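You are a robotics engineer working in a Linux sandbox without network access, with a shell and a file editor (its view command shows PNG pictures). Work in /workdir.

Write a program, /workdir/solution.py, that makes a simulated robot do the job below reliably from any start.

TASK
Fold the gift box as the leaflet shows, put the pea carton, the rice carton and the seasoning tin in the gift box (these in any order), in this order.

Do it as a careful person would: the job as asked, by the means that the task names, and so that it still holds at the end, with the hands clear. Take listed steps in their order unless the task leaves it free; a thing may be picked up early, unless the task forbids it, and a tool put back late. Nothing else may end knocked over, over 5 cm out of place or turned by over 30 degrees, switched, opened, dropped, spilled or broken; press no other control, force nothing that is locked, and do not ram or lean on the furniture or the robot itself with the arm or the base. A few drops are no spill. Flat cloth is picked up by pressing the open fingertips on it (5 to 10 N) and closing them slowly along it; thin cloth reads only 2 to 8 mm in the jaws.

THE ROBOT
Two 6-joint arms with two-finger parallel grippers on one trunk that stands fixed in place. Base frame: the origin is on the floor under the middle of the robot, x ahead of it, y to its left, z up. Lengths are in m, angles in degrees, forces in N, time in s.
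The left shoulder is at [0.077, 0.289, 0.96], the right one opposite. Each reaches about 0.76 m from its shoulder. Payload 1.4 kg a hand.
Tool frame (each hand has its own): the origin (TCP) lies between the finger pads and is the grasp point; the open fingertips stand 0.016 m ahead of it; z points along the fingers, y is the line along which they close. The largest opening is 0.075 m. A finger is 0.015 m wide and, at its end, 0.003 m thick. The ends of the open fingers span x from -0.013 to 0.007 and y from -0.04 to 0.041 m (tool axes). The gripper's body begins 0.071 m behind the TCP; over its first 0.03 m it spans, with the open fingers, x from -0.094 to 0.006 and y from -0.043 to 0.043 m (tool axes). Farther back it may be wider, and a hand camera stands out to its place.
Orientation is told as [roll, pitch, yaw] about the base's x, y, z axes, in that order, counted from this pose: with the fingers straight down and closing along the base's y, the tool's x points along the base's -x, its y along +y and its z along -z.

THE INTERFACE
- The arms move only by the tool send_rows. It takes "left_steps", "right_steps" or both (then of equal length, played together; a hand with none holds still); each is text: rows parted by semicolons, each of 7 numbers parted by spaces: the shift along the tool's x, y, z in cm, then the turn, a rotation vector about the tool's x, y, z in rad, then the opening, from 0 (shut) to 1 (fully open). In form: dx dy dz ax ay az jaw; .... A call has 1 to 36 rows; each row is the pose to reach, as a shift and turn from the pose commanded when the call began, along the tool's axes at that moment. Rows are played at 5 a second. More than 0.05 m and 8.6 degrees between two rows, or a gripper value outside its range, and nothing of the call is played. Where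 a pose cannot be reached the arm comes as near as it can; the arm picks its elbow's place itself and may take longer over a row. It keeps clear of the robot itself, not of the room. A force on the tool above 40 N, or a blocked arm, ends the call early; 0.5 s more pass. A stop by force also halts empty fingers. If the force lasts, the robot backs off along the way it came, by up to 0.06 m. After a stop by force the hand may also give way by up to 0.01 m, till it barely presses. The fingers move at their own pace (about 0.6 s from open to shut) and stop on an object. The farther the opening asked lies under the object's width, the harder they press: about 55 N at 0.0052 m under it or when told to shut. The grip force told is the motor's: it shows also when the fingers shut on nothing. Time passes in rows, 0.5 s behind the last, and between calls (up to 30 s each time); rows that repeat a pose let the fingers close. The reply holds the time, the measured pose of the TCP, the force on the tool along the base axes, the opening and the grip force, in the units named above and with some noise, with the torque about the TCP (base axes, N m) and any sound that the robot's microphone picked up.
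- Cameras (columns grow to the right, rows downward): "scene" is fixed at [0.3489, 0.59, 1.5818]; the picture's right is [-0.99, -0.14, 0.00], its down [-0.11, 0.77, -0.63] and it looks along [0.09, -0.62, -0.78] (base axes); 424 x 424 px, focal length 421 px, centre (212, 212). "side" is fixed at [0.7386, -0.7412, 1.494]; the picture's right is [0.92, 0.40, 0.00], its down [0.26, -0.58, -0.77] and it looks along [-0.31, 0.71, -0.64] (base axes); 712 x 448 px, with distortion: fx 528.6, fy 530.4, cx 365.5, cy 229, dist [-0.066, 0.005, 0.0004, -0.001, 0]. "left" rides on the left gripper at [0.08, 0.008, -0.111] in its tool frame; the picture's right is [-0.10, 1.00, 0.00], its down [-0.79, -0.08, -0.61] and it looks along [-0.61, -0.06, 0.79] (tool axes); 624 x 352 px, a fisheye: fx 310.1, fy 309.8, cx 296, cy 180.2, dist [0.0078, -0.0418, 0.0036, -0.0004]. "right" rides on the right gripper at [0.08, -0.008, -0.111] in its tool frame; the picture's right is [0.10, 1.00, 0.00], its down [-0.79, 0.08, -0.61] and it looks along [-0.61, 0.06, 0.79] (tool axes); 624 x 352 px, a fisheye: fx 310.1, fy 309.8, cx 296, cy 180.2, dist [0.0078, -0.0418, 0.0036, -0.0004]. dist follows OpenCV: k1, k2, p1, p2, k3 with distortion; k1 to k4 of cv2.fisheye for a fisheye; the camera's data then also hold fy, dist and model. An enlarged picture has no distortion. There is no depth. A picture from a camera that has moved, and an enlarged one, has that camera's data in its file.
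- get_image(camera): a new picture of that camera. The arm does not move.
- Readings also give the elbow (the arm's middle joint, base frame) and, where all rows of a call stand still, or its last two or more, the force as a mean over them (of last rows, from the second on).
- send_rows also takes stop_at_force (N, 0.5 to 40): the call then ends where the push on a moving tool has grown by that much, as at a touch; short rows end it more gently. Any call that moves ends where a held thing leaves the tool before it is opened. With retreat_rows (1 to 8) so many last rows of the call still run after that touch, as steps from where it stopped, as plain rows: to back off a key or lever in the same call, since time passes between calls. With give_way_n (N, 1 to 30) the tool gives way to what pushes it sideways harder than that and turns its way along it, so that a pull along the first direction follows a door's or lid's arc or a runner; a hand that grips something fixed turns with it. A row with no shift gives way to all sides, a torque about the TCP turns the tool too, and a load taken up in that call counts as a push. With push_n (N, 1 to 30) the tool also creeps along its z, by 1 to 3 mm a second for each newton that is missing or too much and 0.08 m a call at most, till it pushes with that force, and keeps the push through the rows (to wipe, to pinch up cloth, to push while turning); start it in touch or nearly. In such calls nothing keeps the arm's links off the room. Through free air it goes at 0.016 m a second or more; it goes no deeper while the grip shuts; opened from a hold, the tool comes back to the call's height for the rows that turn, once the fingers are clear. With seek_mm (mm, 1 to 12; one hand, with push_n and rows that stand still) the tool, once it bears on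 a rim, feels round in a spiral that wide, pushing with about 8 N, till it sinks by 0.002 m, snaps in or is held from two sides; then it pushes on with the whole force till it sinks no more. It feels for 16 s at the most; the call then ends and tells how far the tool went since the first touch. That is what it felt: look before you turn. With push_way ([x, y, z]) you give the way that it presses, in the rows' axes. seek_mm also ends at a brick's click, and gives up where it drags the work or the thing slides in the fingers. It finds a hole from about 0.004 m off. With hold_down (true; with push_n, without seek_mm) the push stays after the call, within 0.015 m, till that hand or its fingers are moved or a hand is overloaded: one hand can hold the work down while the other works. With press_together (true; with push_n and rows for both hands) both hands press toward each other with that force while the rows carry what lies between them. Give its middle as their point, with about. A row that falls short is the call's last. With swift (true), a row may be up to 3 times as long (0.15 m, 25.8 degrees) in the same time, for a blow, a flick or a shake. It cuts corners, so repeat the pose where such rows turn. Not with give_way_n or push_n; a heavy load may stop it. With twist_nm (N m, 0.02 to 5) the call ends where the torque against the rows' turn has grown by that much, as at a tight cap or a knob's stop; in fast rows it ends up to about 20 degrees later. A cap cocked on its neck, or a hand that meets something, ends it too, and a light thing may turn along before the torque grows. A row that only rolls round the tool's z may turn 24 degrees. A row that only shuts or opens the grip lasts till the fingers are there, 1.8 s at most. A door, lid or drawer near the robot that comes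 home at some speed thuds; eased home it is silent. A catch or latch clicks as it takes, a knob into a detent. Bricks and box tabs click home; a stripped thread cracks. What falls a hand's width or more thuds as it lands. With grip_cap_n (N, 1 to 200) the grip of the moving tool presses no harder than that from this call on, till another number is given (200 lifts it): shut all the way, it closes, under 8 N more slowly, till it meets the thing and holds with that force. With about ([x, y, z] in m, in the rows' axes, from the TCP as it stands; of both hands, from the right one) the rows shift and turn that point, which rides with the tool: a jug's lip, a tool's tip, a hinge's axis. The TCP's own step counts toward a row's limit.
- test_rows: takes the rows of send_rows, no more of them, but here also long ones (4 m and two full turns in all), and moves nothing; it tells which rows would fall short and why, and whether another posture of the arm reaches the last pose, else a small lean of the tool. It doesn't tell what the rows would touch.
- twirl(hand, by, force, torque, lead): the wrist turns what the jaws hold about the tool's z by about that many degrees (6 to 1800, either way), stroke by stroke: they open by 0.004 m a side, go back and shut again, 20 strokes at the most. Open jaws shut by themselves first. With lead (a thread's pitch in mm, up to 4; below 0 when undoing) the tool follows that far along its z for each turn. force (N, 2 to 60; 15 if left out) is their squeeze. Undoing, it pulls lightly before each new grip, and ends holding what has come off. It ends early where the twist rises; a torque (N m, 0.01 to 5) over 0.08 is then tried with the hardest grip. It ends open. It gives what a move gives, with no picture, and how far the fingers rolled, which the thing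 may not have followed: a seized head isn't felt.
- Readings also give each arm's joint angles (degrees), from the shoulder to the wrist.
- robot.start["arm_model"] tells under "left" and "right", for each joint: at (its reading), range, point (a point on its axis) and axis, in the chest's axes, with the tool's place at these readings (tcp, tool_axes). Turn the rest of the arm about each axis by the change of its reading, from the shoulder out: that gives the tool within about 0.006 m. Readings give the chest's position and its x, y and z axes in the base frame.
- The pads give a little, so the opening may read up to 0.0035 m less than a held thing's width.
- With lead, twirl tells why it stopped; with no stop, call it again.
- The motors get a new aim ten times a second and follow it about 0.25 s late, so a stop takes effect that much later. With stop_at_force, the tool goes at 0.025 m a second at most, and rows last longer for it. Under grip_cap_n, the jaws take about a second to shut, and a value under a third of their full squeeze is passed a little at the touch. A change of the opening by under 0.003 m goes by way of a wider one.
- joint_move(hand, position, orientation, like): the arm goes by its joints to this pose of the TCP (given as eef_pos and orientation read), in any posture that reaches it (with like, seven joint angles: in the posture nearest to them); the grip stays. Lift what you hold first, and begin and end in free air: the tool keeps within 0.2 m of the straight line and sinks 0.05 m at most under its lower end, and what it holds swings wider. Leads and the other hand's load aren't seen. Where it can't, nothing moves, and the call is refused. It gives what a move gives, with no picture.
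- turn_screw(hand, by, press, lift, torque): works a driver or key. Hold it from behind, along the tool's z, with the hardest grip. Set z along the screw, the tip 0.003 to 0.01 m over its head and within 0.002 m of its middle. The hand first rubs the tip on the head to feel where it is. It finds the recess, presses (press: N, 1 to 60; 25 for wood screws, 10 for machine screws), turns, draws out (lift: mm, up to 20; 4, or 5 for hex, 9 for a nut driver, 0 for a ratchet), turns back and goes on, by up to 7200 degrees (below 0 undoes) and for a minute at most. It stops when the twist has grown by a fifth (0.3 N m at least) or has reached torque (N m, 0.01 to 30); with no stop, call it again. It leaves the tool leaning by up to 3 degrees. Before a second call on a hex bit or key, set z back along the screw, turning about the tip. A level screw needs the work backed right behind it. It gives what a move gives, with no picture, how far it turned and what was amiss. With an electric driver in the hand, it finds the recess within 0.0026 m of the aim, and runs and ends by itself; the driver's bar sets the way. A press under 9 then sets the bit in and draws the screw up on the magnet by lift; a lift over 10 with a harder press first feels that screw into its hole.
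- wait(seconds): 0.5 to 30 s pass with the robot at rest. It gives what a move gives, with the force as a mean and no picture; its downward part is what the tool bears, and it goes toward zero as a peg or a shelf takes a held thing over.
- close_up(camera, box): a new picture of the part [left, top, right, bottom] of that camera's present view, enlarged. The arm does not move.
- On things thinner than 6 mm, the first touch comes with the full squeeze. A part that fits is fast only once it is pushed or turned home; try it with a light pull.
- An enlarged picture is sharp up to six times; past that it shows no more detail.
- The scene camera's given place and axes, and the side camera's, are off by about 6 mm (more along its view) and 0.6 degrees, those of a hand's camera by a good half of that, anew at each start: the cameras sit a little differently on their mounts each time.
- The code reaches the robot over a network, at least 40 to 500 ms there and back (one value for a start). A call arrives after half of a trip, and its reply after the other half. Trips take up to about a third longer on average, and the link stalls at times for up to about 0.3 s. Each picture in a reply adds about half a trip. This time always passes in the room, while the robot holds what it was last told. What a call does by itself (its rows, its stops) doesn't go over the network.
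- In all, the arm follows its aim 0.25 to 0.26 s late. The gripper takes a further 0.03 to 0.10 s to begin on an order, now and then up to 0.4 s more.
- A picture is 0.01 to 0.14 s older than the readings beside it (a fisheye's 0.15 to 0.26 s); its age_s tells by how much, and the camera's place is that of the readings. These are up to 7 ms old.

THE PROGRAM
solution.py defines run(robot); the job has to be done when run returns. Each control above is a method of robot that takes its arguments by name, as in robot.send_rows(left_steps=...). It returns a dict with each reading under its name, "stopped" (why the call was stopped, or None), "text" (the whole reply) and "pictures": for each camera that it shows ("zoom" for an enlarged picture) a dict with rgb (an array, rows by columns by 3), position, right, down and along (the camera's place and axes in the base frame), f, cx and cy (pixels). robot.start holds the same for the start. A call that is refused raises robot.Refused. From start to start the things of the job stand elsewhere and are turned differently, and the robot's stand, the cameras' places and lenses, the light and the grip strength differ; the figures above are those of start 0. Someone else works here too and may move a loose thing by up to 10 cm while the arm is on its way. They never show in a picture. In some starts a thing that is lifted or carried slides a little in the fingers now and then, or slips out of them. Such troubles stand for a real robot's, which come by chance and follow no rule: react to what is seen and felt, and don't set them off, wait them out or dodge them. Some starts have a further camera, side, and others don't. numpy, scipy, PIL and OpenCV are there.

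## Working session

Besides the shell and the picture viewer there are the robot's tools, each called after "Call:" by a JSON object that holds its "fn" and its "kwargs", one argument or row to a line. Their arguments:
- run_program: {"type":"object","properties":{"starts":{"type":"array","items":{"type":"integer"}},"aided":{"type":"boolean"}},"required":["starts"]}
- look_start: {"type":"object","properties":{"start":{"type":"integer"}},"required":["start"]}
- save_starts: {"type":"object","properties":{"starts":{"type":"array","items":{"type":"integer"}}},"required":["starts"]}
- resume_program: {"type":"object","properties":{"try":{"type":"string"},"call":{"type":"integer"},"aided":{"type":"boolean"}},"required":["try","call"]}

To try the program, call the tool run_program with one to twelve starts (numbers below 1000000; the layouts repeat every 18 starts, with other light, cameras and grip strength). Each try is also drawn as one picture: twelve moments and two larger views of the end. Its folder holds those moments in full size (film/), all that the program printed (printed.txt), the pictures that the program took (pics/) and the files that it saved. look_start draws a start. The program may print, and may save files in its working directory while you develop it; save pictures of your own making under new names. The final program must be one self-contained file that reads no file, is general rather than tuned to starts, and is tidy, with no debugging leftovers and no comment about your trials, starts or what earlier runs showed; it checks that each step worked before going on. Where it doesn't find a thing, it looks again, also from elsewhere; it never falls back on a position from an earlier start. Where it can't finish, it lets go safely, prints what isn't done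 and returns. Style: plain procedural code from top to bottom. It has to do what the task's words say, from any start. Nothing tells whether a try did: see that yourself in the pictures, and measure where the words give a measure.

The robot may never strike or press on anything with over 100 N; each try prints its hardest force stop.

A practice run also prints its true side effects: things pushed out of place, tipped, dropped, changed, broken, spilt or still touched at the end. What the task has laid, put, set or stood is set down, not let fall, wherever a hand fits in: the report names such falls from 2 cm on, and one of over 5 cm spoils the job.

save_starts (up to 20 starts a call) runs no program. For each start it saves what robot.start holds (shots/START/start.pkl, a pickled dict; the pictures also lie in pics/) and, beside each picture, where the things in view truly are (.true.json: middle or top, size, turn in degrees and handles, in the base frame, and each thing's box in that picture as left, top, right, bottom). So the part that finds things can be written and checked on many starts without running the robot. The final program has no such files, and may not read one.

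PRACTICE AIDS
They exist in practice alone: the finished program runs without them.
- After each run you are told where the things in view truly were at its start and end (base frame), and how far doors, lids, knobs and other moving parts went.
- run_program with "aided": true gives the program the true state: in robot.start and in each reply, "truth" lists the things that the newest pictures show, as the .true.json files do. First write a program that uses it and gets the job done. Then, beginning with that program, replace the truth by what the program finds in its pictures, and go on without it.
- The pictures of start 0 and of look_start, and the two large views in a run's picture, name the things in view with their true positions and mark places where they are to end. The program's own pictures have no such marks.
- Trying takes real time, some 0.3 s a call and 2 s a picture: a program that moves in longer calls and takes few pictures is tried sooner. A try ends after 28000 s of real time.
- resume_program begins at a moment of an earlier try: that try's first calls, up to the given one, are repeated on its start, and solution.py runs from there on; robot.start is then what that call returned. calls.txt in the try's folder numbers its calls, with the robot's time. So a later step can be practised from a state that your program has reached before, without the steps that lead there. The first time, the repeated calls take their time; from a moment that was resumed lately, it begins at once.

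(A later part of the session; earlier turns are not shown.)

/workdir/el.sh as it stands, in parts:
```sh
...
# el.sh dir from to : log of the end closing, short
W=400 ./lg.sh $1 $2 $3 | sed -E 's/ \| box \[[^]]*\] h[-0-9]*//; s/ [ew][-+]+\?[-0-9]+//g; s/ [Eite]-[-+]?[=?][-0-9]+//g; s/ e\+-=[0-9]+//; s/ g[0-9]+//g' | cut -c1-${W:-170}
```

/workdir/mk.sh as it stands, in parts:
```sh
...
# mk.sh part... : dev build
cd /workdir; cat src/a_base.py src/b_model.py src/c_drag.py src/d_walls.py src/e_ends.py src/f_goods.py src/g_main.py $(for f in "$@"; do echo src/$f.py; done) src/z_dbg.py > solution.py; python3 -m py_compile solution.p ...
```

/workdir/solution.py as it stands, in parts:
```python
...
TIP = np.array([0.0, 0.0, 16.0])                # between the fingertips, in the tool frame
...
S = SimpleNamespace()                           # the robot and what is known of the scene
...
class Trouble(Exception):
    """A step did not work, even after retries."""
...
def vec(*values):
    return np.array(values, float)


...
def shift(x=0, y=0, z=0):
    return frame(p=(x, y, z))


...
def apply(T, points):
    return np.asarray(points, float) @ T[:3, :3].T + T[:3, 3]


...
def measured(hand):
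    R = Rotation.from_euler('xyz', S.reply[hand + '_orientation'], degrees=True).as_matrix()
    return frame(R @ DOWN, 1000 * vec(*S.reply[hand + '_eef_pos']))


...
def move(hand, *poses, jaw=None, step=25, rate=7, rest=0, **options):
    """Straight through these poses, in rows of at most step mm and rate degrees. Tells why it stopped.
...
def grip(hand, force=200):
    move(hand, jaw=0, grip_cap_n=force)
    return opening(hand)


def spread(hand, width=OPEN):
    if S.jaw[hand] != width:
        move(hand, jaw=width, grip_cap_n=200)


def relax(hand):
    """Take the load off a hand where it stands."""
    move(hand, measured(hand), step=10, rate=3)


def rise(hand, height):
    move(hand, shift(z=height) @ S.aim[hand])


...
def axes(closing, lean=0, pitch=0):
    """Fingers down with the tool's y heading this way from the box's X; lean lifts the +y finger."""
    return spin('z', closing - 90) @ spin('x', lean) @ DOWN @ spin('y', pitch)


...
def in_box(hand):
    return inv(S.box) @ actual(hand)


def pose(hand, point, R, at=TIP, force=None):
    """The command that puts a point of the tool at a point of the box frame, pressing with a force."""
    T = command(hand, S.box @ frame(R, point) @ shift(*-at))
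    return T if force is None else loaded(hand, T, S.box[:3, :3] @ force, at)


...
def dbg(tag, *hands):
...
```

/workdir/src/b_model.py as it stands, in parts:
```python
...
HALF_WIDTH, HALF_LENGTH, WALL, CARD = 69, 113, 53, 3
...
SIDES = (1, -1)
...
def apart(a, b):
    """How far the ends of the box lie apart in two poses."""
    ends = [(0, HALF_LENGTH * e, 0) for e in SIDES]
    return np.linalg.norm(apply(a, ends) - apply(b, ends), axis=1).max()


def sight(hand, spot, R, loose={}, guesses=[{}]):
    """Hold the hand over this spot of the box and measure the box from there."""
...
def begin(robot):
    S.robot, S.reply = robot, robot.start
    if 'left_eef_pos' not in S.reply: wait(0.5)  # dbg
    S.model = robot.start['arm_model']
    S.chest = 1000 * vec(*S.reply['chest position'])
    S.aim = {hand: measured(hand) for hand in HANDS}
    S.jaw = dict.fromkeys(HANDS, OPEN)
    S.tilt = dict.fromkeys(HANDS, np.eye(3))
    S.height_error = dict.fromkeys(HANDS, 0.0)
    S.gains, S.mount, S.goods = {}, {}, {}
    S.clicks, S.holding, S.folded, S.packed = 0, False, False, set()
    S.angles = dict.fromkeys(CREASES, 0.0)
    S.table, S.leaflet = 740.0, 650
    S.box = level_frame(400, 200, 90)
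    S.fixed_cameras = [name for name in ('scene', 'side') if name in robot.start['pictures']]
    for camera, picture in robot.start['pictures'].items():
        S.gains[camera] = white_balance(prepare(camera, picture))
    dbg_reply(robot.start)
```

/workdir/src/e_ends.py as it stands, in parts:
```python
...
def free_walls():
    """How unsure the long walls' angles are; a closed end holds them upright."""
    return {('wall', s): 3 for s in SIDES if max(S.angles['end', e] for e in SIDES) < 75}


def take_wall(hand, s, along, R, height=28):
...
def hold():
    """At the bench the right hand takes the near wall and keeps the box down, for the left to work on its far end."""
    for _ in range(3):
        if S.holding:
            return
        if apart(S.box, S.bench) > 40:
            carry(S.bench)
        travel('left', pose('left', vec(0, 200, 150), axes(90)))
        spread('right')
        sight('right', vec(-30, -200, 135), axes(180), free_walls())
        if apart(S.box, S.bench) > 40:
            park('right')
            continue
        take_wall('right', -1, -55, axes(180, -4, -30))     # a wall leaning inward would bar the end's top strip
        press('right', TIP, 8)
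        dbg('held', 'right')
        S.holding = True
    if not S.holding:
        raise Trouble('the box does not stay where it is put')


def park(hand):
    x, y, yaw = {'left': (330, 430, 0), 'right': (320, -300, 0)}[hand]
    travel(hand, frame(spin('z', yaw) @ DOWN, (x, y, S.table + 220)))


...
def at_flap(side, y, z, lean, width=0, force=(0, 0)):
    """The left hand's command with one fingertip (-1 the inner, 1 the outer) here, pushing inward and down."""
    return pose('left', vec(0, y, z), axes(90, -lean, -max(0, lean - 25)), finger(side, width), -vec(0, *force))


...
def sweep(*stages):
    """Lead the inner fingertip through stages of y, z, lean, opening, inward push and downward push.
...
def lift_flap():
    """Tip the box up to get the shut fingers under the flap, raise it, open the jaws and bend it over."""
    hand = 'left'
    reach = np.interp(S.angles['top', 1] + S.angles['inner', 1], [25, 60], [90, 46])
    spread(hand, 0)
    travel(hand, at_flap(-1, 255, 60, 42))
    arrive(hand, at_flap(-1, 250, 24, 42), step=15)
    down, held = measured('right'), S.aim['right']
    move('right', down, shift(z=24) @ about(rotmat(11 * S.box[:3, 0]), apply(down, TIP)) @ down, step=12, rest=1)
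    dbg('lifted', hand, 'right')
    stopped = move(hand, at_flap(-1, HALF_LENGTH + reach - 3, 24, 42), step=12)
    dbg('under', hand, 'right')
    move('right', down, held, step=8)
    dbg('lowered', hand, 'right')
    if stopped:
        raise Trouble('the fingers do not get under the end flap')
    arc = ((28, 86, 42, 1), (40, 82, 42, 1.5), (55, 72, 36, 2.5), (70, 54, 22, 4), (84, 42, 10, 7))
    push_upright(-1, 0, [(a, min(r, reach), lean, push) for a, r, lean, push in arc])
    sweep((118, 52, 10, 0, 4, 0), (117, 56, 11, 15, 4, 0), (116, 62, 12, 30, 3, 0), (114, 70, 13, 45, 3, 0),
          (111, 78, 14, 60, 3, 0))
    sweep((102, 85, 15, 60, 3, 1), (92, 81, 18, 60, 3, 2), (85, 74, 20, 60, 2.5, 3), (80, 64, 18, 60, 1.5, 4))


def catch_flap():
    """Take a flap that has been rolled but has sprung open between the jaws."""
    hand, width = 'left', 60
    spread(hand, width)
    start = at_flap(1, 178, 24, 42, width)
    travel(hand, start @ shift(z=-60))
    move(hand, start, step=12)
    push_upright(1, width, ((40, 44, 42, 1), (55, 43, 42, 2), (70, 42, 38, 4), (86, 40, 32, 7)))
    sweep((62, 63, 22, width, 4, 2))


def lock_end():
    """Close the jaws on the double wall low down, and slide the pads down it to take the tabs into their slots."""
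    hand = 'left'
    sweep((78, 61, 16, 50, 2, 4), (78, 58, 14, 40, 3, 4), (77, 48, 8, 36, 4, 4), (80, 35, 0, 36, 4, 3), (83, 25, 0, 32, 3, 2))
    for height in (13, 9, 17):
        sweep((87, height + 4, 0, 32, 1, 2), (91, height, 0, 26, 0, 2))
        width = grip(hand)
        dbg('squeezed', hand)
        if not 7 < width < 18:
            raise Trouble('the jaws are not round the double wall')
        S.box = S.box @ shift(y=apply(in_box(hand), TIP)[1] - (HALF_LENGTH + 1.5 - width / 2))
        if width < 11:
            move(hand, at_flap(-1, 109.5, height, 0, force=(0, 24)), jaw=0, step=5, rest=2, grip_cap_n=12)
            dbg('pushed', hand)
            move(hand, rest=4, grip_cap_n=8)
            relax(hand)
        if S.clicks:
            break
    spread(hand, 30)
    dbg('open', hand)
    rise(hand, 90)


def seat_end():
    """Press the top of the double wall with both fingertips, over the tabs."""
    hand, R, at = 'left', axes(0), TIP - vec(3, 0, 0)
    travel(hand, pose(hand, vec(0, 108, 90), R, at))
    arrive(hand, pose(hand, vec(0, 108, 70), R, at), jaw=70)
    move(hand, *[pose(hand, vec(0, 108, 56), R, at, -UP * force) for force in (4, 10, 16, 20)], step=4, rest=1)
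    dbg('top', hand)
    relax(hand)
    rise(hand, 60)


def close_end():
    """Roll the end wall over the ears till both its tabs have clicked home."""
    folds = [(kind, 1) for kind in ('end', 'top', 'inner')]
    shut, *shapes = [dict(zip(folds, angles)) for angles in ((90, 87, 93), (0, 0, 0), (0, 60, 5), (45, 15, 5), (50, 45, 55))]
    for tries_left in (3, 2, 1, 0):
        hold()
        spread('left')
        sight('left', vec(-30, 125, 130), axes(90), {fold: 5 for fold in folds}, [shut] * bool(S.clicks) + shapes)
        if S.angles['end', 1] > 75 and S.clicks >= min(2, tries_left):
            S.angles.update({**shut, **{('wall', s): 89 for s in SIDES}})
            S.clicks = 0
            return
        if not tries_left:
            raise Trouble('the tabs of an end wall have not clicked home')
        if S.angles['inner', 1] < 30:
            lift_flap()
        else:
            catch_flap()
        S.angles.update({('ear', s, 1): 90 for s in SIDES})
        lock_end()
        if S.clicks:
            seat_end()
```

```bash
cd /workdir && cat runs/055_start32/log.txt | sed -E 's/ \| box \[[^]]*\] h[-0-9]*//; s/ [ew][-+]+\?[-0-9]+//g; s/ e[-+]+=[0-9]+//g' | cut -c1-150
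```

```text
 462 start | l tip [  1.8 110.   15.1] lean 0.5 F [-1.  0.  3.] o8.6 g52 t0 E+=90 i+=110 t+=71 w-=84 w+=91
 463 eased | l tip [  1.  108.6  15.9] lean -0.7 F [ 0. -1. -0.] o14.6 g1 t0 E+=89 i+=103 t+=71 w-=84 w+=91
 464 grip 12 | l tip [  0.7 110.   15.9] lean -0.2 F [-1.  1.  0.] o10.6 g7 t0 E+=90 i+=108 t+=70 w-=84 w+=91
 466 pushed 14 | l tip [  0.4 110.9  13.4] lean 0.2 F [ 0.  0. 13.] o9.0 g20 t0 E+=90 i+=108 t+=72 w-=84 w+=91
 467 pushed 22 | l tip [  0.4 111.   12.2] lean 0.4 F [ 1. -0. 20.] o8.9 g20 t0 E+=90 i+=107 t+=73 w-=84 w+=91
 469 pushed 30 | l tip [  0.2 111.3   9.2] lean 0.7 F [ 1. -1. 25.] o8.9 g20 t0 E+=90 i+=105 t+=75 w-=84 w+=91
 472 eased | l tip [ -1.5 109.9  13.9] lean -0.3 F [-1. -0. -1.] o14.9 g0 t0 E+=90 i+=104 t+=75 w-=84 w+=91
 473 grip 8 | l tip [ -1.4 110.3  14.1] lean -0.2 F [0. 0. 0.] o9.6 g8 t0 E+=90 i+=104 t+=76 w-=84 w+=91
 475 pushed 14 | l tip [ -1.2 110.   11.1] lean -0.1 F [-0.  0. 11.] o9.6 g8 t0 E+=90 i+=104 t+=76 w-=84 w+=91
 477 pushed 22 | l tip [ -1.3 109.6  10.1] lean -0.1 F [ 1.  1. 18.] o9.6 g8 t0 E+=90 i+=104 t+=76 w-=84 w+=91
 479 pushed 30 | l tip [ -1.7 110.    9.1] lean 0.0 F [-0.  1. 25.] o9.6 g8 t0 E+=90 i+=104 t+=77 w-=84 w+=91
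 482 eased | l tip [ -2.1 110.8  13.6] lean 0.0 F [-1. -0.  0.] o14.5 g0 t0 E+=90 i+=103 t+=76 w-=84 w+=91
 483 grip 5 | l tip [ -2.8 110.9  13.8] lean 0.0 F [-1. -1.  0.] o9.1 g41 t0 E+=90 i+=103 t+=77 w-=84 w+=91
 485 pushed 14 | l tip [ -2.6 110.5  11.2] lean 0.1 F [-1.  0.  9.] o9.4 g8 t0 E+=90 i+=103 t+=77 w-=84 w+=91
 486 pushed 22 | l tip [ -2.8 111.1  10.1] lean 0.1 F [ 0.  0. 18.] o9.4 g8 t0 E+=90 i+=103 t+=78 w-=84 w+=91
 488 pushed 30 | l tip [ -3.6 110.8   8.6] lean 0.2 F [ 2.  1. 26.] o9.4 g8 t0 E+=90 i+=103 t+=78 w-=84 w+=91
```

```bash
cd /workdir && cp -r src src_052 && python3 - <<'EOF'
import re
p='src/e_ends.py'; s=open(p).read()
s=s.replace("""        if apart(S.box, S.bench) > 40:
            park('right')
            continue
        take_wall('right', -1, -55, axes(180, -4, -30))     # a wall leaning inward would bar the end's top strip
""","""        if apart(S.box, S.bench) > 70:
            park('right')
            continue
        lean = -4 if free_walls() else -1       # a wall leaning inward would bar the end's top strip
        take_wall('right', -1, -55, axes(180, lean, -30))
""")
s=s.replace("""    sweep((118, 52, 10, 0, 4, 0), (117, 56, 11, 15, 4, 0), (116, 62, 12, 30, 3, 0), (114, 70, 13, 45, 3, 0),
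          (111, 78, 14, 60, 3, 0))
    sweep((102, 85, 15, 60, 3, 1), (92, 81, 18, 60, 3, 2), (85, 74, 20, 60, 2.5, 3), (80, 64, 18, 60, 1.5, 4))
""","""    sweep((118, 52, 10, 0, 4, 0), (118, 58, 14, 15, 3, 0), (118, 66, 18, 30, 2, 0), (117, 76, 21, 45, 2, 0),
          (115, 86, 24, 60, 2, 0), (111, 93, 25, 60, 2, 0))
    sweep((98, 93, 25, 60, 3, 1), (86, 85, 26, 60, 3, 2), (77, 74, 28, 60, 2.5, 3), (72, 62, 30, 60, 1.5, 4))
""")
a=s.index('def lock_end():'); b=s.index('def seat_end():')
s=s[:a]+'''def squeeze_end():
    """Close the jaws on the double wall low down, till its tabs stand over their slots."""
    hand = 'left'
    sweep((71, 57, 30, 52, 2, 4), (73, 45, 22, 44, 3, 4), (79, 34, 12, 36, 4, 3), (84, 25, 4, 31, 3, 2))
    for height in (12, 8, 8, 12, 5):
        sweep((87, height + 4, 0, 32, 1, 2), (91, height, 0, 26, 0, 2))
        width = grip(hand)
        dbg('squeezed', hand)
        S.curled = width > 7
        if not 7 < width < 27:
            break
        S.box = S.box @ shift(y=apply(in_box(hand), TIP)[1] - (HALF_LENGTH + 1.5 - width / 2))
        if width < 11:
            return
    raise Trouble('the jaws do not close on the double wall')


def stroke_end():
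    """Slide the pads down the double wall, to take its tabs into their slots."""
    hand = 'left'
    for stroke in range(4):
        if stroke:
            height = np.clip(apply(in_box(hand), TIP)[2] + 16, 18, 32)
            move(hand, measured(hand), jaw=14, step=10, grip_cap_n=200)
            move(hand, pose(hand, vec(0, 109, height), axes(90)), step=8)
            grip(hand, 12)
        move(hand, at_flap(-1, 109.5, 9, 0, force=(0, 26)), jaw=0, step=4, rest=2, grip_cap_n=12)
        dbg('pushed', hand)
        if S.clicks:
            break
    relax(hand)
    spread(hand, 30)
    dbg('open', hand)
    rise(hand, 90)


'''+s[b:]
a=s.index('def close_end():')
s=s[:a]+'''def close_end():
    """Roll the end wall over the ears till both its tabs have clicked home."""
    folds = [(kind, 1) for kind in ('end', 'top', 'inner')]
    shut, *shapes = [dict(zip(folds, angles))
                     for angles in ((90, 87, 93), (0, 0, 0), (0, 60, 5), (45, 15, 5), (51, 52, 2), (50, 45, 55))]
    seated = False
    for tries_left in reversed(range(6)):
        hold()
        spread('left')
        sight('left', vec(-30, 125, 130), axes(90), {fold: 5 for fold in folds}, [shut] * S.squeezed + shapes)
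        upright = S.angles['end', 1] > 75
        if upright and seated and S.clicks >= min(2, tries_left):
            S.angles.update({**shut, **{('wall', s): 89 for s in SIDES}})
            S.clicks, S.squeezed = 0, False
            return
        if not tries_left:
            raise Trouble('the tabs of an end wall have not clicked home')
        seated = upright and not seated
        if seated:
            seat_end()
            continue
        if S.curled and S.angles['end', 1] > 30:
            catch_flap()
        else:
            S.curled = True
            lift_flap()
        S.angles.update({('ear', s, 1): 90 for s in SIDES})
        squeeze_end()
        S.squeezed = True
        stroke_end()
'''
s=s.replace("sweep((62, 63, 22, width, 4, 2))","sweep((64, 66, 30, width, 4, 2))")
open(p,'w').write(s)
p='src/b_model.py'; s=open(p).read()
s=s.replace("    S.clicks, S.holding, S.folded, S.packed = 0, False, False, set()\n","    S.clicks, S.packed = 0, set()\n    S.holding = S.curled = S.squeezed = S.folded = False\n")
open(p,'w').write(s)
EOF
./mk.sh && grep -n "x6\|STATE" solution.py | head -2
```

```text
(no output)
```

Call:
{"fn": "run_program", "kwargs": {
  "starts": [32,34,25,36,37,38,39,40],
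  "aided": true
}}

```text
start 32: the program ran to its end; ended at 589 s after 390 calls; force stops 0; side effects: none; picture: runs/056_start32/film.png
truly, at the start (base frame, m): gift box middle [0.41, 0.142, 0.741], turned -94.0 degrees; pea carton middle [0.53, -0.313, 0.772], turned -153.0 degrees; gift box inside top [0.414, 0.142, 0.743], turned -94.0 degrees; rice carton middle [0.492, -0.238, 0.772], turned -153.0 degrees; seasoning tin middle [0.615, -0.223, 0.772], turned 117.0 degrees; gift box right front ear middle [0.306, 0.008, 0.741], turned to 0.0 degrees (shut 90.0, open 0.0); gift box front wall middle [0.314, 0.149, 0.741], turned to 0.0 degrees (shut 90.0, open 0.0); gift box right outer wall middle [0.401, 0.003, 0.741], turned to 0.0 degrees (shut 90.0, open 0.0); gift box right wall top middle [0.399, -0.027, 0.741], turned to 0.0 degrees (shut 90.0, open 0.0); gift box right inner wall middle [0.397, -0.056, 0.741], turned to 0.0 degrees (shut 90.0, open 0.0); gift box left front ear middle [0.325, 0.289, 0.741], turned to 0.0 degrees (shut 90.0, open 0.0); gift box right back ear middle [0.495, -0.004, 0.741], turned to 0.0 degrees (shut 90.0, open 0.0); gift box back wall middle [0.505, 0.136, 0.741], turned to 0.0 degrees (shut 90.0, open 0.0); gift box left outer wall middle [0.419, 0.282, 0.741], turned to 0.0 degrees (shut 90.0, open 0.0); gift box left wall top middle [0.421, 0.312, 0.741], turned to 0.0 degrees (shut 90.0, open 0.0); gift box left inner wall middle [0.423, 0.341, 0.741], turned to 0.0 degrees (shut 90.0, open 0.0)
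truly, at the end (base frame, m): gift box middle [0.353, 0.069, 0.741], turned 144.0 degrees; pea carton middle [0.407, 0.027, 0.765], turned -128.0 degrees; gift box inside top [0.351, 0.066, 0.743], turned 144.0 degrees; rice carton middle [0.307, 0.097, 0.765], turned -125.0 degrees; seasoning tin middle [0.354, 0.077, 0.765], turned 73.0 degrees; maple board middle [0.554, -0.254, 0.745], turned 117.0 degrees; gift box right front ear middle [0.286, 0.164, 0.766], turned to 89.6 degrees (shut 90.0, open 0.0); gift box right wall top middle [0.264, 0.133, 0.795], turned to 88.7 degrees (shut 90.0, open 0.0); gift box left back ear middle [0.42, -0.027, 0.768], turned to 89.6 degrees (shut 90.0, open 0.0); gift box right outer wall middle [0.261, 0.135, 0.768], turned to 89.5 degrees (shut 90.0, open 0.0); gift box right inner wall middle [0.267, 0.131, 0.769], turned to 90.5 degrees (shut 90.0, open 0.0); gift box front wall middle [0.393, 0.125, 0.768], turned to 91.4 degrees (shut 90.0, open 0.0); gift box back wall middle [0.312, 0.012, 0.768], turned to 87.0 degrees (shut 90.0, open 0.0); gift box left wall top middle [0.443, 0.005, 0.795], turned to 88.3 degrees (shut 90.0, open 0.0); gift box left outer wall middle [0.446, 0.003, 0.768], turned to 89.5 degrees (shut 90.0, open 0.0); gift box left inner wall middle [0.44, 0.007, 0.769], turned to 90.9 degrees (shut 90.0, open 0.0)
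truly, parts that move: gift box right front ear turns from 90 (shut) to 0 (open) degrees: 0 at the start, -2.5 to 153.3 on the way, 89.6 at the end; gift box front wall turns from 90 (shut) to 0 (open) degrees: 0 at the start, 0 to 136.4 on the way, 91.4 at the end; gift box right outer wall turns from 90 (shut) to 0 (open) degrees: 0 at the start, -0.2 to 90.7 on the way, 89.5 at the end; gift box right wall top turns from 90 (shut) to 0 (open) degrees: 0 at the start, 0 to 98.8 on the way, 88.7 at the end; gift box right inner wall turns from 90 (shut) to 0 (open) degrees: 0 at the start, 0 to 111.4 on the way, 90.5 at the end; gift box left front ear turns from 90 (shut) to 0 (open) degrees: 0 at the start, -2.5 to 159.2 on the way, 89.6 at the end; gift box right back ear turns from 90 (shut) to 0 (open) degrees: 0 at the start, -63.4 to 147.8 on the way, 89.6 at the end; gift box back wall turns from 90 (shut) to 0 (open) degrees: 0 at the start, -0.1 to 158 on the way, 87 at the end

start 34: the program ran to its end; ended at 987 s after 766 calls; force stops 1, the hardest at 40 N; side effects: none; picture: runs/056_start34/film.png
truly, at the start (base frame, m): gift box middle [0.3, 0.203, 0.741], turned -109.0 degrees; pea carton middle [0.536, -0.197, 0.772], turned -79.0 degrees; gift box inside top [0.304, 0.201, 0.743], turned -109.0 degrees; rice carton middle [0.453, -0.212, 0.772], turned -79.0 degrees; seasoning tin middle [0.474, -0.091, 0.772], turned -169.0 degrees; gift box back wall middle [0.391, 0.171, 0.741], turned to 0.0 degrees (shut 90.0, open 0.0); gift box front wall middle [0.21, 0.234, 0.741], turned to 0.0 degrees (shut 90.0, open 0.0); gift box right outer wall middle [0.254, 0.071, 0.741], turned to 0.0 degrees (shut 90.0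, open 0.0); gift box right wall top middle [0.244, 0.042, 0.741], turned to 0.0 degrees (shut 90.0, open 0.0); gift box right back ear middle [0.343, 0.039, 0.741], turned to 0.0 degrees (shut 90.0, open 0.0); gift box right front ear middle [0.165, 0.101, 0.741], turned to 0.0 degrees (shut 90.0, open 0.0); gift box right inner wall middle [0.234, 0.015, 0.741], turned to 0.0 degrees (shut 90.0, open 0.0); gift box left outer wall middle [0.347, 0.335, 0.741], turned to 0.0 degrees (shut 90.0, open 0.0); gift box left back ear middle [0.436, 0.304, 0.741], turned to 0.0 degrees (shut 90.0, open 0.0); gift box left front ear middle [0.258, 0.367, 0.741], turned to 0.0 degrees (shut 90.0, open 0.0); gift box left wall top middle [0.357, 0.363, 0.741], turned to 0.0 degrees (shut 90.0, open 0.0)
truly, at the end (base frame, m): gift box middle [0.348, 0.102, 0.741], turned 148.0 degrees; pea carton middle [0.399, 0.058, 0.765], turned -124.0 degrees; gift box inside top [0.346, 0.099, 0.743], turned 148.0 degrees; rice carton middle [0.295, 0.125, 0.765], turned -123.0 degrees; seasoning tin middle [0.483, -0.089, 0.772], turned -165.0 degrees; maple board middle [0.486, -0.157, 0.745], turned -169.0 degrees; gift box right wall top middle [0.255, 0.161, 0.795], turned to 87.9 degrees (shut 90.0, open 0.0); gift box front wall middle [0.385, 0.16, 0.768], turned to 90.6 degrees (shut 90.0, open 0.0); gift box right outer wall middle [0.253, 0.163, 0.768], turned to 89.5 degrees (shut 90.0, open 0.0); gift box right inner wall middle [0.259, 0.159, 0.769], turned to 91.3 degrees (shut 90.0, open 0.0); leaflet middle [0.651, 0.262, 0.873], turned -95.0 degrees; gift box left back ear middle [0.421, 0.011, 0.767], turned to 89.6 degrees (shut 90.0, open 0.0); gift box back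 wall middle [0.311, 0.044, 0.768], turned to 89.4 degrees (shut 90.0, open 0.0); gift box left wall top middle [0.441, 0.043, 0.795], turned to 87.4 degrees (shut 90.0, open 0.0); gift box left outer wall middle [0.444, 0.041, 0.768], turned to 89.5 degrees (shut 90.0, open 0.0); gift box left inner wall middle [0.438, 0.045, 0.769], turned to 91.8 degrees (shut 90.0, open 0.0)
truly, parts that move: gift box back wall turns from 90 (shut) to 0 (open) degrees: 0 at the start, -0.1 to 151.7 on the way, 89.4 at the end; gift box front wall turns from 90 (shut) to 0 (open) degrees: 0 at the start, 0 to 138.2 on the way, 90.6 at the end; gift box right outer wall turns from 90 (shut) to 0 (open) degrees: 0 at the start, 0 to 90.6 on the way, 89.5 at the end; gift box right wall top turns from 90 (shut) to 0 (open) degrees: 0 at the start, -0.1 to 99.5 on the way, 87.9 at the end; gift box right back ear turns from 90 (shut) to 0 (open) degrees: 0 at the start, -41.9 to 147.7 on the way, 89.6 at the end; gift box right front ear turns from 90 (shut) to 0 (open) degrees: 0 at the start, -5 to 149.5 on the way, 89.6 at the end; gift box right inner wall turns from 90 (shut) to 0 (open) degrees: 0 at the start, 0 to 110 on the way, 91.3 at the end; gift box left outer wall turns from 90 (shut) to 0 (open) degrees: 0 at the start, 0 to 90.7 on the way, 89.5 at the end
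Stopped: not everything could be put in the box. Not done: the seasoning tin.

start 25: the program ran to its end; ended at 610 s after 386 calls; force stops 1, the hardest at 40 N; side effects: none; picture: runs/056_start25/film.png
truly, at the start (base frame, m): gift box middle [0.446, 0.097, 0.741], turned 69.0 degrees; pea carton middle [0.464, -0.302, 0.772], turned -176.0 degrees; gift box inside top [0.442, 0.098, 0.743], turned 69.0 degrees; rice carton middle [0.458, -0.219, 0.772], turned -176.0 degrees; seasoning tin middle [0.577, -0.252, 0.772], turned 94.0 degrees; gift box back wall middle [0.357, 0.132, 0.741], turned to 0.0 degrees (shut 90.0, open 0.0); gift box left back ear middle [0.307, 0.0, 0.741], turned to 0.0 degrees (shut 90.0, open 0.0); gift box left outer wall middle [0.395, -0.034, 0.741], turned to 0.0 degrees (shut 90.0, open 0.0); gift box left wall top middle [0.384, -0.061, 0.741], turned to 0.0 degrees (shut 90.0, open 0.0); gift box left inner wall middle [0.374, -0.089, 0.741], turned to 0.0 degrees (shut 90.0, open 0.0); gift box right back ear middle [0.409, 0.262, 0.741], turned to 0.0 degrees (shut 90.0, open 0.0); gift box front wall middle [0.535, 0.062, 0.741], turned to 0.0 degrees (shut 90.0, open 0.0); gift box right outer wall middle [0.497, 0.227, 0.741], turned to 0.0 degrees (shut 90.0, open 0.0); gift box left front ear middle [0.483, -0.069, 0.741], turned to 0.0 degrees (shut 90.0, open 0.0); gift box right wall top middle [0.508, 0.255, 0.741], turned to 0.0 degrees (shut 90.0, open 0.0); gift box right inner wall middle [0.519, 0.282, 0.741], turned to 0.0 degrees (shut 90.0, open 0.0)
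truly, at the end (base frame, m): gift box middle [0.407, 0.069, 0.741], turned -34.0 degrees; pea carton middle [0.461, 0.031, 0.765], turned -125.0 degrees; gift box inside top [0.41, 0.073, 0.743], turned -34.0 degrees; rice carton middle [0.364, 0.103, 0.765], turned -125.0 degrees; seasoning tin middle [0.407, 0.059, 0.765], turned 91.0 degrees; maple board middle [0.509, -0.257, 0.745], turned 94.0 degrees; gift box left back ear middle [0.338, 0.164, 0.769], turned to 89.6 degrees (shut 90.0, open 0.0); gift box left wall top middle [0.316, 0.131, 0.795], turned to 89.5 degrees (shut 90.0, open 0.0); gift box left outer wall middle [0.313, 0.133, 0.768], turned to 89.4 degrees (shut 90.0, open 0.0); gift box left inner wall middle [0.319, 0.129, 0.768], turned to 89.7 degrees (shut 90.0, open 0.0); gift box front wall middle [0.369, 0.011, 0.768], turned to 88.5 degrees (shut 90.0, open 0.0); gift box right front ear middle [0.477, -0.024, 0.768], turned to 89.6 degrees (shut 90.0, open 0.0); gift box back wall middle [0.447, 0.128, 0.768], turned to 86.0 degrees (shut 90.0, open 0.0); gift box left front ear middle [0.294, 0.098, 0.768], turned to 89.6 degrees (shut 90.0, open 0.0); gift box right wall top middle [0.499, 0.008, 0.795], turned to 90.0 degrees (shut 90.0, open 0.0); gift box right outer wall middle [0.502, 0.006, 0.768], turned to 89.4 degrees (shut 90.0, open 0.0)
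truly, parts that move: gift box back wall turns from 90 (shut) to 0 (open) degrees: 0 at the start, 0 to 138.1 on the way, 86 at the end; gift box left back ear turns from 90 (shut) to 0 (open) degrees: 0 at the start, -4.8 to 153.1 on the way, 89.6 at the end; gift box left outer wall turns from 90 (shut) to 0 (open) degrees: 0 at the start, -1.9 to 90.6 on the way, 89.4 at the end; gift box left wall top turns from 90 (shut) to 0 (open) degrees: 0 at the start, 0 to 99.2 on the way, 89.5 at the end; gift box left inner wall turns from 90 (shut) to 0 (open) degrees: 0 at the start, 0 to 110.5 on the way, 89.7 at the end; gift box right back ear turns from 90 (shut) to 0 (open) degrees: 0 at the start, -4.8 to 150.2 on the way, 89.6 at the end; gift box front wall turns from 90 (shut) to 0 (open) degrees: 0 at the start, 0 to 157 on the way, 88.5 at the end; gift box right outer wall turns from 90 (shut) to 0 (open) degrees: 0 at the start, 0 to 90.5 on the way, 89.4 at the end

start 36: the program ran to its end; ended at 590 s after 399 calls; force stops 0; side effects: none; picture: runs/056_start36/film.png
truly, at the start (base frame, m): gift box middle [0.394, 0.171, 0.741], turned 131.0 degrees; pea carton middle [0.487, -0.29, 0.772], turned -124.0 degrees; gift box inside top [0.391, 0.169, 0.743], turned 131.0 degrees; rice carton middle [0.418, -0.243, 0.772], turned -124.0 degrees; seasoning tin middle [0.518, -0.17, 0.772], turned 146.0 degrees; gift box back wall middle [0.322, 0.109, 0.741], turned to 0.0 degrees (shut 90.0, open 0.0); gift box right back ear middle [0.231, 0.215, 0.741], turned to 0.0 degrees (shut 90.0, open 0.0); gift box right outer wall middle [0.302, 0.277, 0.741], turned to 0.0 degrees (shut 90.0, open 0.0); gift box left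 back ear middle [0.416, 0.003, 0.741], turned to 0.0 degrees (shut 90.0, open 0.0); gift box right wall top middle [0.283, 0.299, 0.741], turned to 0.0 degrees (shut 90.0, open 0.0); gift box left outer wall middle [0.486, 0.066, 0.741], turned to 0.0 degrees (shut 90.0, open 0.0); gift box front wall middle [0.466, 0.234, 0.741], turned to 0.0 degrees (shut 90.0, open 0.0); gift box right inner wall middle [0.263, 0.322, 0.741], turned to 0.0 degrees (shut 90.0, open 0.0); gift box left wall top middle [0.506, 0.044, 0.741], turned to 0.0 degrees (shut 90.0, open 0.0); gift box right front ear middle [0.373, 0.339, 0.741], turned to 0.0 degrees (shut 90.0, open 0.0); gift box left inner wall middle [0.525, 0.021, 0.741], turned to 0.0 degrees (shut 90.0, open 0.0)
truly, at the end (base frame, m): gift box middle [0.356, 0.064, 0.741], turned 144.0 degrees; pea carton middle [0.406, 0.013, 0.765], turned -128.0 degrees; gift box inside top [0.353, 0.06, 0.743], turned 144.0 degrees; rice carton middle [0.31, 0.088, 0.765], turned -128.0 degrees; seasoning tin middle [0.358, 0.056, 0.765], turned 162.0 degrees; maple board middle [0.479, -0.226, 0.745], turned 146.0 degrees; gift box right front ear middle [0.29, 0.16, 0.768], turned to 89.6 degrees (shut 90.0, open 0.0); gift box left back ear middle [0.421, -0.033, 0.769], turned to 89.6 degrees (shut 90.0, open 0.0); gift box right wall top middle [0.266, 0.128, 0.795], turned to 87.9 degrees (shut 90.0, open 0.0); gift box back wall middle [0.314, 0.007, 0.768], turned to 86.7 degrees (shut 90.0, open 0.0); gift box left wall top middle [0.445, -0.001, 0.795], turned to 85.8 degrees (shut 90.0, open 0.0); gift box right outer wall middle [0.264, 0.13, 0.768], turned to 89.4 degrees (shut 90.0, open 0.0); gift box right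 inner wall middle [0.27, 0.126, 0.769], turned to 91.3 degrees (shut 90.0, open 0.0); gift box front wall middle [0.397, 0.12, 0.768], turned to 87.4 degrees (shut 90.0, open 0.0); gift box left outer wall middle [0.447, -0.003, 0.768], turned to 89.5 degrees (shut 90.0, open 0.0); gift box left inner wall middle [0.442, 0.001, 0.769], turned to 93.4 degrees (shut 90.0, open 0.0)
truly, parts that move: gift box back wall turns from 90 (shut) to 0 (open) degrees: 0 at the start, 0 to 151 on the way, 86.7 at the end; gift box right back ear turns from 90 (shut) to 0 (open) degrees: 0 at the start, -41.4 to 148.3 on the way, 89.6 at the end; gift box right outer wall turns from 90 (shut) to 0 (open) degrees: 0 at the start, 0 to 90.7 on the way, 89.4 at the end; gift box left back ear turns from 90 (shut) to 0 (open) degrees: 0 at the start, -47.4 to 151.1 on the way, 89.6 at the end; gift box right wall top turns from 90 (shut) to 0 (open) degrees: 0 at the start, -0.2 to 98.9 on the way, 87.9 at the end; gift box left outer wall turns from 90 (shut) to 0 (open) degrees: 0 at the start, 0 to 90.5 on the way, 89.5 at the end; gift box front wall turns from 90 (shut) to 0 (open) degrees: 0 at the start, 0 to 139.3 on the way, 87.4 at the end; gift box right inner wall turns from 90 (shut) to 0 (open) degrees: 0 at the start, -0.1 to 112.1 on the way, 91.3 at the end

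start 37: the program ran to its end; ended at 563 s after 398 calls; force stops 1, the hardest at 40 N; side effects: none; picture: runs/056_start37/film.png
truly, at the start (base frame, m): gift box middle [0.365, 0.141, 0.741], turned -52.0 degrees; pea carton middle [0.45, -0.229, 0.772], turned 82.0 degrees; gift box inside top [0.368, 0.143, 0.743], turned -52.0 degrees; rice carton middle [0.533, -0.241, 0.772], turned 82.0 degrees; seasoning tin middle [0.475, -0.349, 0.772], turned -8.0 degrees; gift box front wall middle [0.289, 0.083, 0.741], turned to 0.0 degrees (shut 90.0, open 0.0); gift box left front ear middle [0.205, 0.195, 0.741], turned to 0.0 degrees (shut 90.0, open 0.0); gift box left outer wall middle [0.28, 0.252, 0.741], turned to 0.0 degrees (shut 90.0, open 0.0); gift box right front ear middle [0.376, -0.028, 0.741], turned to 0.0 degrees (shut 90.0, open 0.0); gift box back wall middle [0.441, 0.199, 0.741], turned to 0.0 degrees (shut 90.0, open 0.0); gift box right outer wall middle [0.45, 0.03, 0.741], turned to 0.0 degrees (shut 90.0, open 0.0); gift box left wall top middle [0.261, 0.276, 0.741], turned to 0.0 degrees (shut 90.0, open 0.0); gift box right wall top middle [0.469, 0.006, 0.741], turned to 0.0 degrees (shut 90.0, open 0.0); gift box left inner wall middle [0.244, 0.299, 0.741], turned to 0.0 degrees (shut 90.0, open 0.0); gift box left back ear middle [0.354, 0.31, 0.741], turned to 0.0 degrees (shut 90.0, open 0.0); gift box right back ear middle [0.526, 0.087, 0.741], turned to 0.0 degrees (shut 90.0, open 0.0)
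truly, at the end (base frame, m): gift box middle [0.348, 0.074, 0.741], turned -34.0 degrees; pea carton middle [0.394, 0.039, 0.765], turned 53.0 degrees; gift box inside top [0.351, 0.077, 0.743], turned -34.0 degrees; rice carton middle [0.3, 0.096, 0.765], turned 55.0 degrees; seasoning tin middle [0.352, 0.071, 0.765], turned 62.0 degrees; maple board middle [0.485, -0.282, 0.745], turned -8.0 degrees; gift box left back ear middle [0.279, 0.168, 0.768], turned to 89.6 degrees (shut 90.0, open 0.0); gift box left wall top middle [0.257, 0.135, 0.795], turned to 87.8 degrees (shut 90.0, open 0.0); gift box left outer wall middle [0.254, 0.137, 0.768], turned to 89.5 degrees (shut 90.0, open 0.0); gift box back wall middle [0.387, 0.132, 0.768], turned to 88.3 degrees (shut 90.0, open 0.0); gift box left inner wall middle [0.26, 0.133, 0.769], turned to 91.4 degrees (shut 90.0, open 0.0); gift box front wall middle [0.31, 0.017, 0.768], turned to 90.0 degrees (shut 90.0, open 0.0); gift box right wall top middle [0.44, 0.013, 0.795], turned to 87.0 degrees (shut 90.0, open 0.0); gift box right outer wall middle [0.443, 0.011, 0.768], turned to 89.5 degrees (shut 90.0, open 0.0); gift box right inner wall middle [0.437, 0.015, 0.769], turned to 92.2 degrees (shut 90.0, open 0.0); gift box left front ear middle [0.236, 0.103, 0.767], turned to 89.6 degrees (shut 90.0, open 0.0)
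truly, parts that move: gift box front wall turns from 90 (shut) to 0 (open) degrees: 0 at the start, 0 to 150.9 on the way, 90 at the end; gift box left front ear turns from 90 (shut) to 0 (open) degrees: 0 at the start, -41.3 to 147.3 on the way, 89.6 at the end; gift box left outer wall turns from 90 (shut) to 0 (open) degrees: 0 at the start, 0 to 90.5 on the way, 89.5 at the end; gift box right front ear turns from 90 (shut) to 0 (open) degrees: 0 at the start, -46.9 to 138.9 on the way, 89.6 at the end; gift box back wall turns from 90 (shut) to 0 (open) degrees: 0 at the start, 0 to 137.4 on the way, 88.3 at the end; gift box right outer wall turns from 90 (shut) to 0 (open) degrees: 0 at the start, 0 to 90.6 on the way, 89.5 at the end; gift box left wall top turns from 90 (shut) to 0 (open) degrees: 0 at the start, -0.1 to 98.9 on the way, 87.8 at the end; gift box right wall top turns from 90 (shut) to 0 (open) degrees: 0 at the start, 0 to 99.1 on the way, 87 at the end

start 38: the program ran to its end; ended at 591 s after 405 calls; force stops 0; side effects: none; picture: runs/056_start38/film.png
truly, at the start (base frame, m): gift box middle [0.415, 0.25, 0.741], turned 74.0 degrees; pea carton middle [0.499, -0.177, 0.772], turned -56.0 degrees; gift box inside top [0.411, 0.251, 0.743], turned 74.0 degrees; rice carton middle [0.429, -0.224, 0.772], turned -56.0 degrees; seasoning tin middle [0.399, -0.104, 0.772], turned -146.0 degrees; gift box back wall middle [0.323, 0.276, 0.741], turned to 0.0 degrees (shut 90.0, open 0.0); gift box left back ear middle [0.285, 0.141, 0.741], turned to 0.0 degrees (shut 90.0, open 0.0); gift box left outer wall middle [0.376, 0.115, 0.741], turned to 0.0 degrees (shut 90.0, open 0.0); gift box left wall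 top middle [0.368, 0.086, 0.741], turned to 0.0 degrees (shut 90.0, open 0.0); gift box left inner wall middle [0.36, 0.058, 0.741], turned to 0.0 degrees (shut 90.0, open 0.0); gift box front wall middle [0.507, 0.223, 0.741], turned to 0.0 degrees (shut 90.0, open 0.0); gift box left front ear middle [0.466, 0.088, 0.741], turned to 0.0 degrees (shut 90.0, open 0.0); gift box right back ear middle [0.364, 0.411, 0.741], turned to 0.0 degrees (shut 90.0, open 0.0); gift box right outer wall middle [0.454, 0.384, 0.741], turned to 0.0 degrees (shut 90.0, open 0.0); gift box right wall top middle [0.462, 0.413, 0.741], turned to 0.0 degrees (shut 90.0, open 0.0); gift box right front ear middle [0.545, 0.359, 0.741], turned to 0.0 degrees (shut 90.0, open 0.0)
truly, at the end (base frame, m): gift box middle [0.345, 0.132, 0.741], turned -39.0 degrees; pea carton middle [0.394, 0.087, 0.765], turned 50.0 degrees; gift box inside top [0.348, 0.135, 0.743], turned -39.0 degrees; rice carton middle [0.304, 0.159, 0.765], turned 51.0 degrees; seasoning tin middle [0.348, 0.126, 0.765], turned 71.0 degrees; gift box left back ear middle [0.284, 0.231, 0.768], turned to 89.6 degrees (shut 90.0, open 0.0); maple board middle [0.437, -0.161, 0.745], turned -146.0 degrees; gift box left wall top middle [0.26, 0.201, 0.795], turned to 87.7 degrees (shut 90.0, open 0.0); gift box left outer wall middle [0.257, 0.203, 0.768], turned to 89.5 degrees (shut 90.0, open 0.0); gift box left inner wall middle [0.263, 0.199, 0.769], turned to 91.5 degrees (shut 90.0, open 0.0); gift box back wall middle [0.389, 0.186, 0.768], turned to 88.5 degrees (shut 90.0, open 0.0); gift box left front ear middle [0.236, 0.172, 0.766], turned to 89.6 degrees (shut 90.0, open 0.0); gift box right front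 ear middle [0.407, 0.033, 0.766], turned to 89.6 degrees (shut 90.0, open 0.0); gift box front wall middle [0.302, 0.079, 0.768], turned to 91.4 degrees (shut 90.0, open 0.0); gift box right back ear middle [0.455, 0.093, 0.768], turned to 89.6 degrees (shut 90.0, open 0.0); gift box right wall top middle [0.431, 0.062, 0.795], turned to 87.8 degrees (shut 90.0, open 0.0)
truly, parts that move: gift box back wall turns from 90 (shut) to 0 (open) degrees: 0 at the start, 0 to 138.2 on the way, 88.5 at the end; gift box left back ear turns from 90 (shut) to 0 (open) degrees: 0 at the start, -4.9 to 155.4 on the way, 89.6 at the end; gift box left outer wall turns from 90 (shut) to 0 (open) degrees: 0 at the start, 0 to 90.5 on the way, 89.5 at the end; gift box left wall top turns from 90 (shut) to 0 (open) degrees: 0 at the start, 0 to 100.1 on the way, 87.7 at the end; gift box left inner wall turns from 90 (shut) to 0 (open) degrees: 0 at the start, 0 to 111.3 on the way, 91.5 at the end; gift box front wall turns from 90 (shut) to 0 (open) degrees: 0 at the start, -0.1 to 153 on the way, 91.4 at the end; gift box left front ear turns from 90 (shut) to 0 (open) degrees: 0 at the start, -46.7 to 146.7 on the way, 89.6 at the end; gift box right back ear turns from 90 (shut) to 0 (open) degrees: 0 at the start, -4.9 to 151.8 on the way, 89.6 at the end

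start 39: the program ran to its end; ended at 617 s after 391 calls; force stops 0; side effects: none; picture: runs/056_start39/film.png
truly, at the start (base frame, m): gift box middle [0.391, 0.289, 0.741], turned 118.0 degrees; pea carton middle [0.395, -0.123, 0.772], turned 123.0 degrees; gift box inside top [0.388, 0.287, 0.743], turned 118.0 degrees; rice carton middle [0.465, -0.077, 0.772], turned 123.0 degrees; seasoning tin middle [0.494, -0.197, 0.772], turned 33.0 degrees; gift box back wall middle [0.306, 0.244, 0.741], turned to 0.0 degrees (shut 90.0, open 0.0); gift box left back ear middle [0.373, 0.12, 0.741], turned to 0.0 degrees (shut 90.0, open 0.0); gift box left outer wall middle [0.456, 0.165, 0.741], turned to 0.0 degrees (shut 90.0, open 0.0); gift box left wall top middle [0.47, 0.138, 0.741], turned to 0.0 degrees (shut 90.0, open 0.0); gift box left inner wall middle [0.483, 0.112, 0.741], turned to 0.0 degrees (shut 90.0, open 0.0); gift box right back ear middle [0.242, 0.37, 0.741], turned to 0.0 degrees (shut 90.0, open 0.0); gift box right outer wall middle [0.326, 0.413, 0.741], turned to 0.0 degrees (shut 90.0, open 0.0); gift box front wall middle [0.476, 0.333, 0.741], turned to 0.0 degrees (shut 90.0, open 0.0); gift box left front ear middle [0.54, 0.208, 0.741], turned to 0.0 degrees (shut 90.0, open 0.0); gift box right wall top middle [0.312, 0.439, 0.741], turned to 0.0 degrees (shut 90.0, open 0.0); gift box right inner wall middle [0.299, 0.465, 0.741], turned to 0.0 degrees (shut 90.0, open 0.0)
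truly, at the end (base frame, m): gift box middle [0.348, 0.132, 0.741], turned 149.0 degrees; pea carton middle [0.405, 0.101, 0.765], turned -125.0 degrees; gift box inside top [0.346, 0.128, 0.743], turned 149.0 degrees; rice carton middle [0.298, 0.158, 0.765], turned -123.0 degrees; seasoning tin middle [0.358, 0.125, 0.765], turned 71.0 degrees; gift box right wall top middle [0.254, 0.189, 0.795], turned to 89.3 degrees (shut 90.0, open 0.0); maple board middle [0.457, -0.14, 0.745], turned 33.0 degrees; gift box front wall middle [0.384, 0.19, 0.768], turned to 90.5 degrees (shut 90.0, open 0.0); gift box right outer wall middle [0.251, 0.191, 0.768], turned to 89.5 degrees (shut 90.0, open 0.0); gift box right inner wall middle [0.257, 0.187, 0.769], turned to 89.9 degrees (shut 90.0, open 0.0); gift box back wall middle [0.312, 0.072, 0.768], turned to 89.3 degrees (shut 90.0, open 0.0); gift box left wall top middle [0.442, 0.074, 0.795], turned to 87.7 degrees (shut 90.0, open 0.0); gift box left back ear middle [0.422, 0.041, 0.767], turned to 89.6 degrees (shut 90.0, open 0.0); gift box left inner wall middle [0.438, 0.076, 0.769], turned to 91.5 degrees (shut 90.0, open 0.0); gift box left outer wall middle [0.445, 0.072, 0.768], turned to 89.5 degrees (shut 90.0, open 0.0)
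truly, parts that move: gift box back wall turns from 90 (shut) to 0 (open) degrees: 0 at the start, 0 to 152.8 on the way, 89.3 at the end; gift box left back ear turns from 90 (shut) to 0 (open) degrees: 0 at the start, -45.9 to 145.9 on the way, 89.6 at the end; gift box left outer wall turns from 90 (shut) to 0 (open) degrees: 0 at the start, 0 to 90.5 on the way, 89.5 at the end; gift box left wall top turns from 90 (shut) to 0 (open) degrees: 0 at the start, -0.1 to 99.4 on the way, 87.7 at the end; gift box left inner wall turns from 90 (shut) to 0 (open) degrees: 0 at the start, -0.1 to 110.3 on the way, 91.5 at the end; gift box right back ear turns from 90 (shut) to 0 (open) degrees: 0 at the start, -45.9 to 147.5 on the way, 89.6 at the end; gift box right outer wall turns from 90 (shut) to 0 (open) degrees: 0 at the start, -2 to 90.6 on the way, 89.5 at the end; gift box front wall turns from 90 (shut) to 0 (open) degrees: 0 at the start, -0.1 to 141 on the way, 90.5 at the end

start 40: the program ran to its end; ended at 650 s after 375 calls; force stops 1, the hardest at 40 N; side effects: none; picture: runs/056_start40/film.png
truly, at the start (base frame, m): gift box middle [0.367, 0.31, 0.741], turned -110.0 degrees; pea carton middle [0.379, -0.203, 0.772], turned -59.0 degrees; gift box inside top [0.371, 0.309, 0.743], turned -110.0 degrees; rice carton middle [0.307, -0.246, 0.772], turned -59.0 degrees; seasoning tin middle [0.284, -0.124, 0.772], turned -149.0 degrees; gift box right outer wall middle [0.319, 0.179, 0.741], turned to 0.0 degrees (shut 90.0, open 0.0); gift box right wall top middle [0.309, 0.151, 0.741], turned to 0.0 degrees (shut 90.0, open 0.0); gift box right back ear middle [0.407, 0.146, 0.741], turned to 0.0 degrees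 (shut 90.0, open 0.0); gift box right inner wall middle [0.299, 0.123, 0.741], turned to 0.0 degrees (shut 90.0, open 0.0); gift box right front ear middle [0.23, 0.21, 0.741], turned to 0.0 degrees (shut 90.0, open 0.0); gift box back wall middle [0.457, 0.278, 0.741], turned to 0.0 degrees (shut 90.0, open 0.0); gift box front wall middle [0.277, 0.343, 0.741], turned to 0.0 degrees (shut 90.0, open 0.0); maple board middle [0.319, -0.183, 0.745], turned -149.0 degrees; gift box left outer wall middle [0.415, 0.442, 0.741], turned to 0.0 degrees (shut 90.0, open 0.0); gift box left back ear middle [0.503, 0.411, 0.741], turned to 0.0 degrees (shut 90.0, open 0.0); gift box left front ear middle [0.326, 0.475, 0.741], turned to 0.0 degrees (shut 90.0, open 0.0)
truly, at the end (base frame, m): gift box middle [0.346, 0.076, 0.741], turned 144.0 degrees; pea carton middle [0.393, 0.041, 0.765], turned 54.0 degrees; gift box inside top [0.344, 0.073, 0.743], turned 144.0 degrees; rice carton middle [0.297, 0.11, 0.765], turned 54.0 degrees; seasoning tin middle [0.347, 0.079, 0.765], turned -143.0 degrees; maple board middle [0.319, -0.183, 0.745], turned -149.0 degrees; gift box right front ear middle [0.28, 0.173, 0.767], turned to 89.6 degrees (shut 90.0, open 0.0); gift box right wall top middle [0.257, 0.142, 0.795], turned to 89.7 degrees (shut 90.0, open 0.0); gift box left back ear middle [0.411, -0.021, 0.768], turned to 89.6 degrees (shut 90.0, open 0.0); gift box right outer wall middle [0.255, 0.144, 0.768], turned to 89.5 degrees (shut 90.0, open 0.0); gift box right inner wall middle [0.26, 0.139, 0.768], turned to 89.5 degrees (shut 90.0, open 0.0); gift box front wall middle [0.387, 0.132, 0.768], turned to 89.4 degrees (shut 90.0, open 0.0); gift box left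 wall top middle [0.435, 0.011, 0.795], turned to 87.5 degrees (shut 90.0, open 0.0); gift box back wall middle [0.304, 0.02, 0.768], turned to 87.7 degrees (shut 90.0, open 0.0); gift box left outer wall middle [0.437, 0.009, 0.768], turned to 89.5 degrees (shut 90.0, open 0.0); gift box left inner wall middle [0.432, 0.013, 0.769], turned to 91.7 degrees (shut 90.0, open 0.0)
truly, parts that move: gift box right outer wall turns from 90 (shut) to 0 (open) degrees: 0 at the start, 0 to 90.6 on the way, 89.5 at the end; gift box right wall top turns from 90 (shut) to 0 (open) degrees: 0 at the start, -0.2 to 99 on the way, 89.7 at the end; gift box right back ear turns from 90 (shut) to 0 (open) degrees: 0 at the start, -61.1 to 147.7 on the way, 89.6 at the end; gift box right inner wall turns from 90 (shut) to 0 (open) degrees: 0 at the start, -0.1 to 109.5 on the way, 89.5 at the end; gift box right front ear turns from 90 (shut) to 0 (open) degrees: 0 at the start, -5.2 to 155.4 on the way, 89.6 at the end; gift box back wall turns from 90 (shut) to 0 (open) degrees: 0 at the start, 0 to 157.3 on the way, 87.7 at the end; gift box front wall turns from 90 (shut) to 0 (open) degrees: 0 at the start, 0 to 138.3 on the way, 89.4 at the end; gift box left outer wall turns from 90 (shut) to 0 (open) degrees: 0 at the start, 0 to 90.5 on the way, 89.5 at the end
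```

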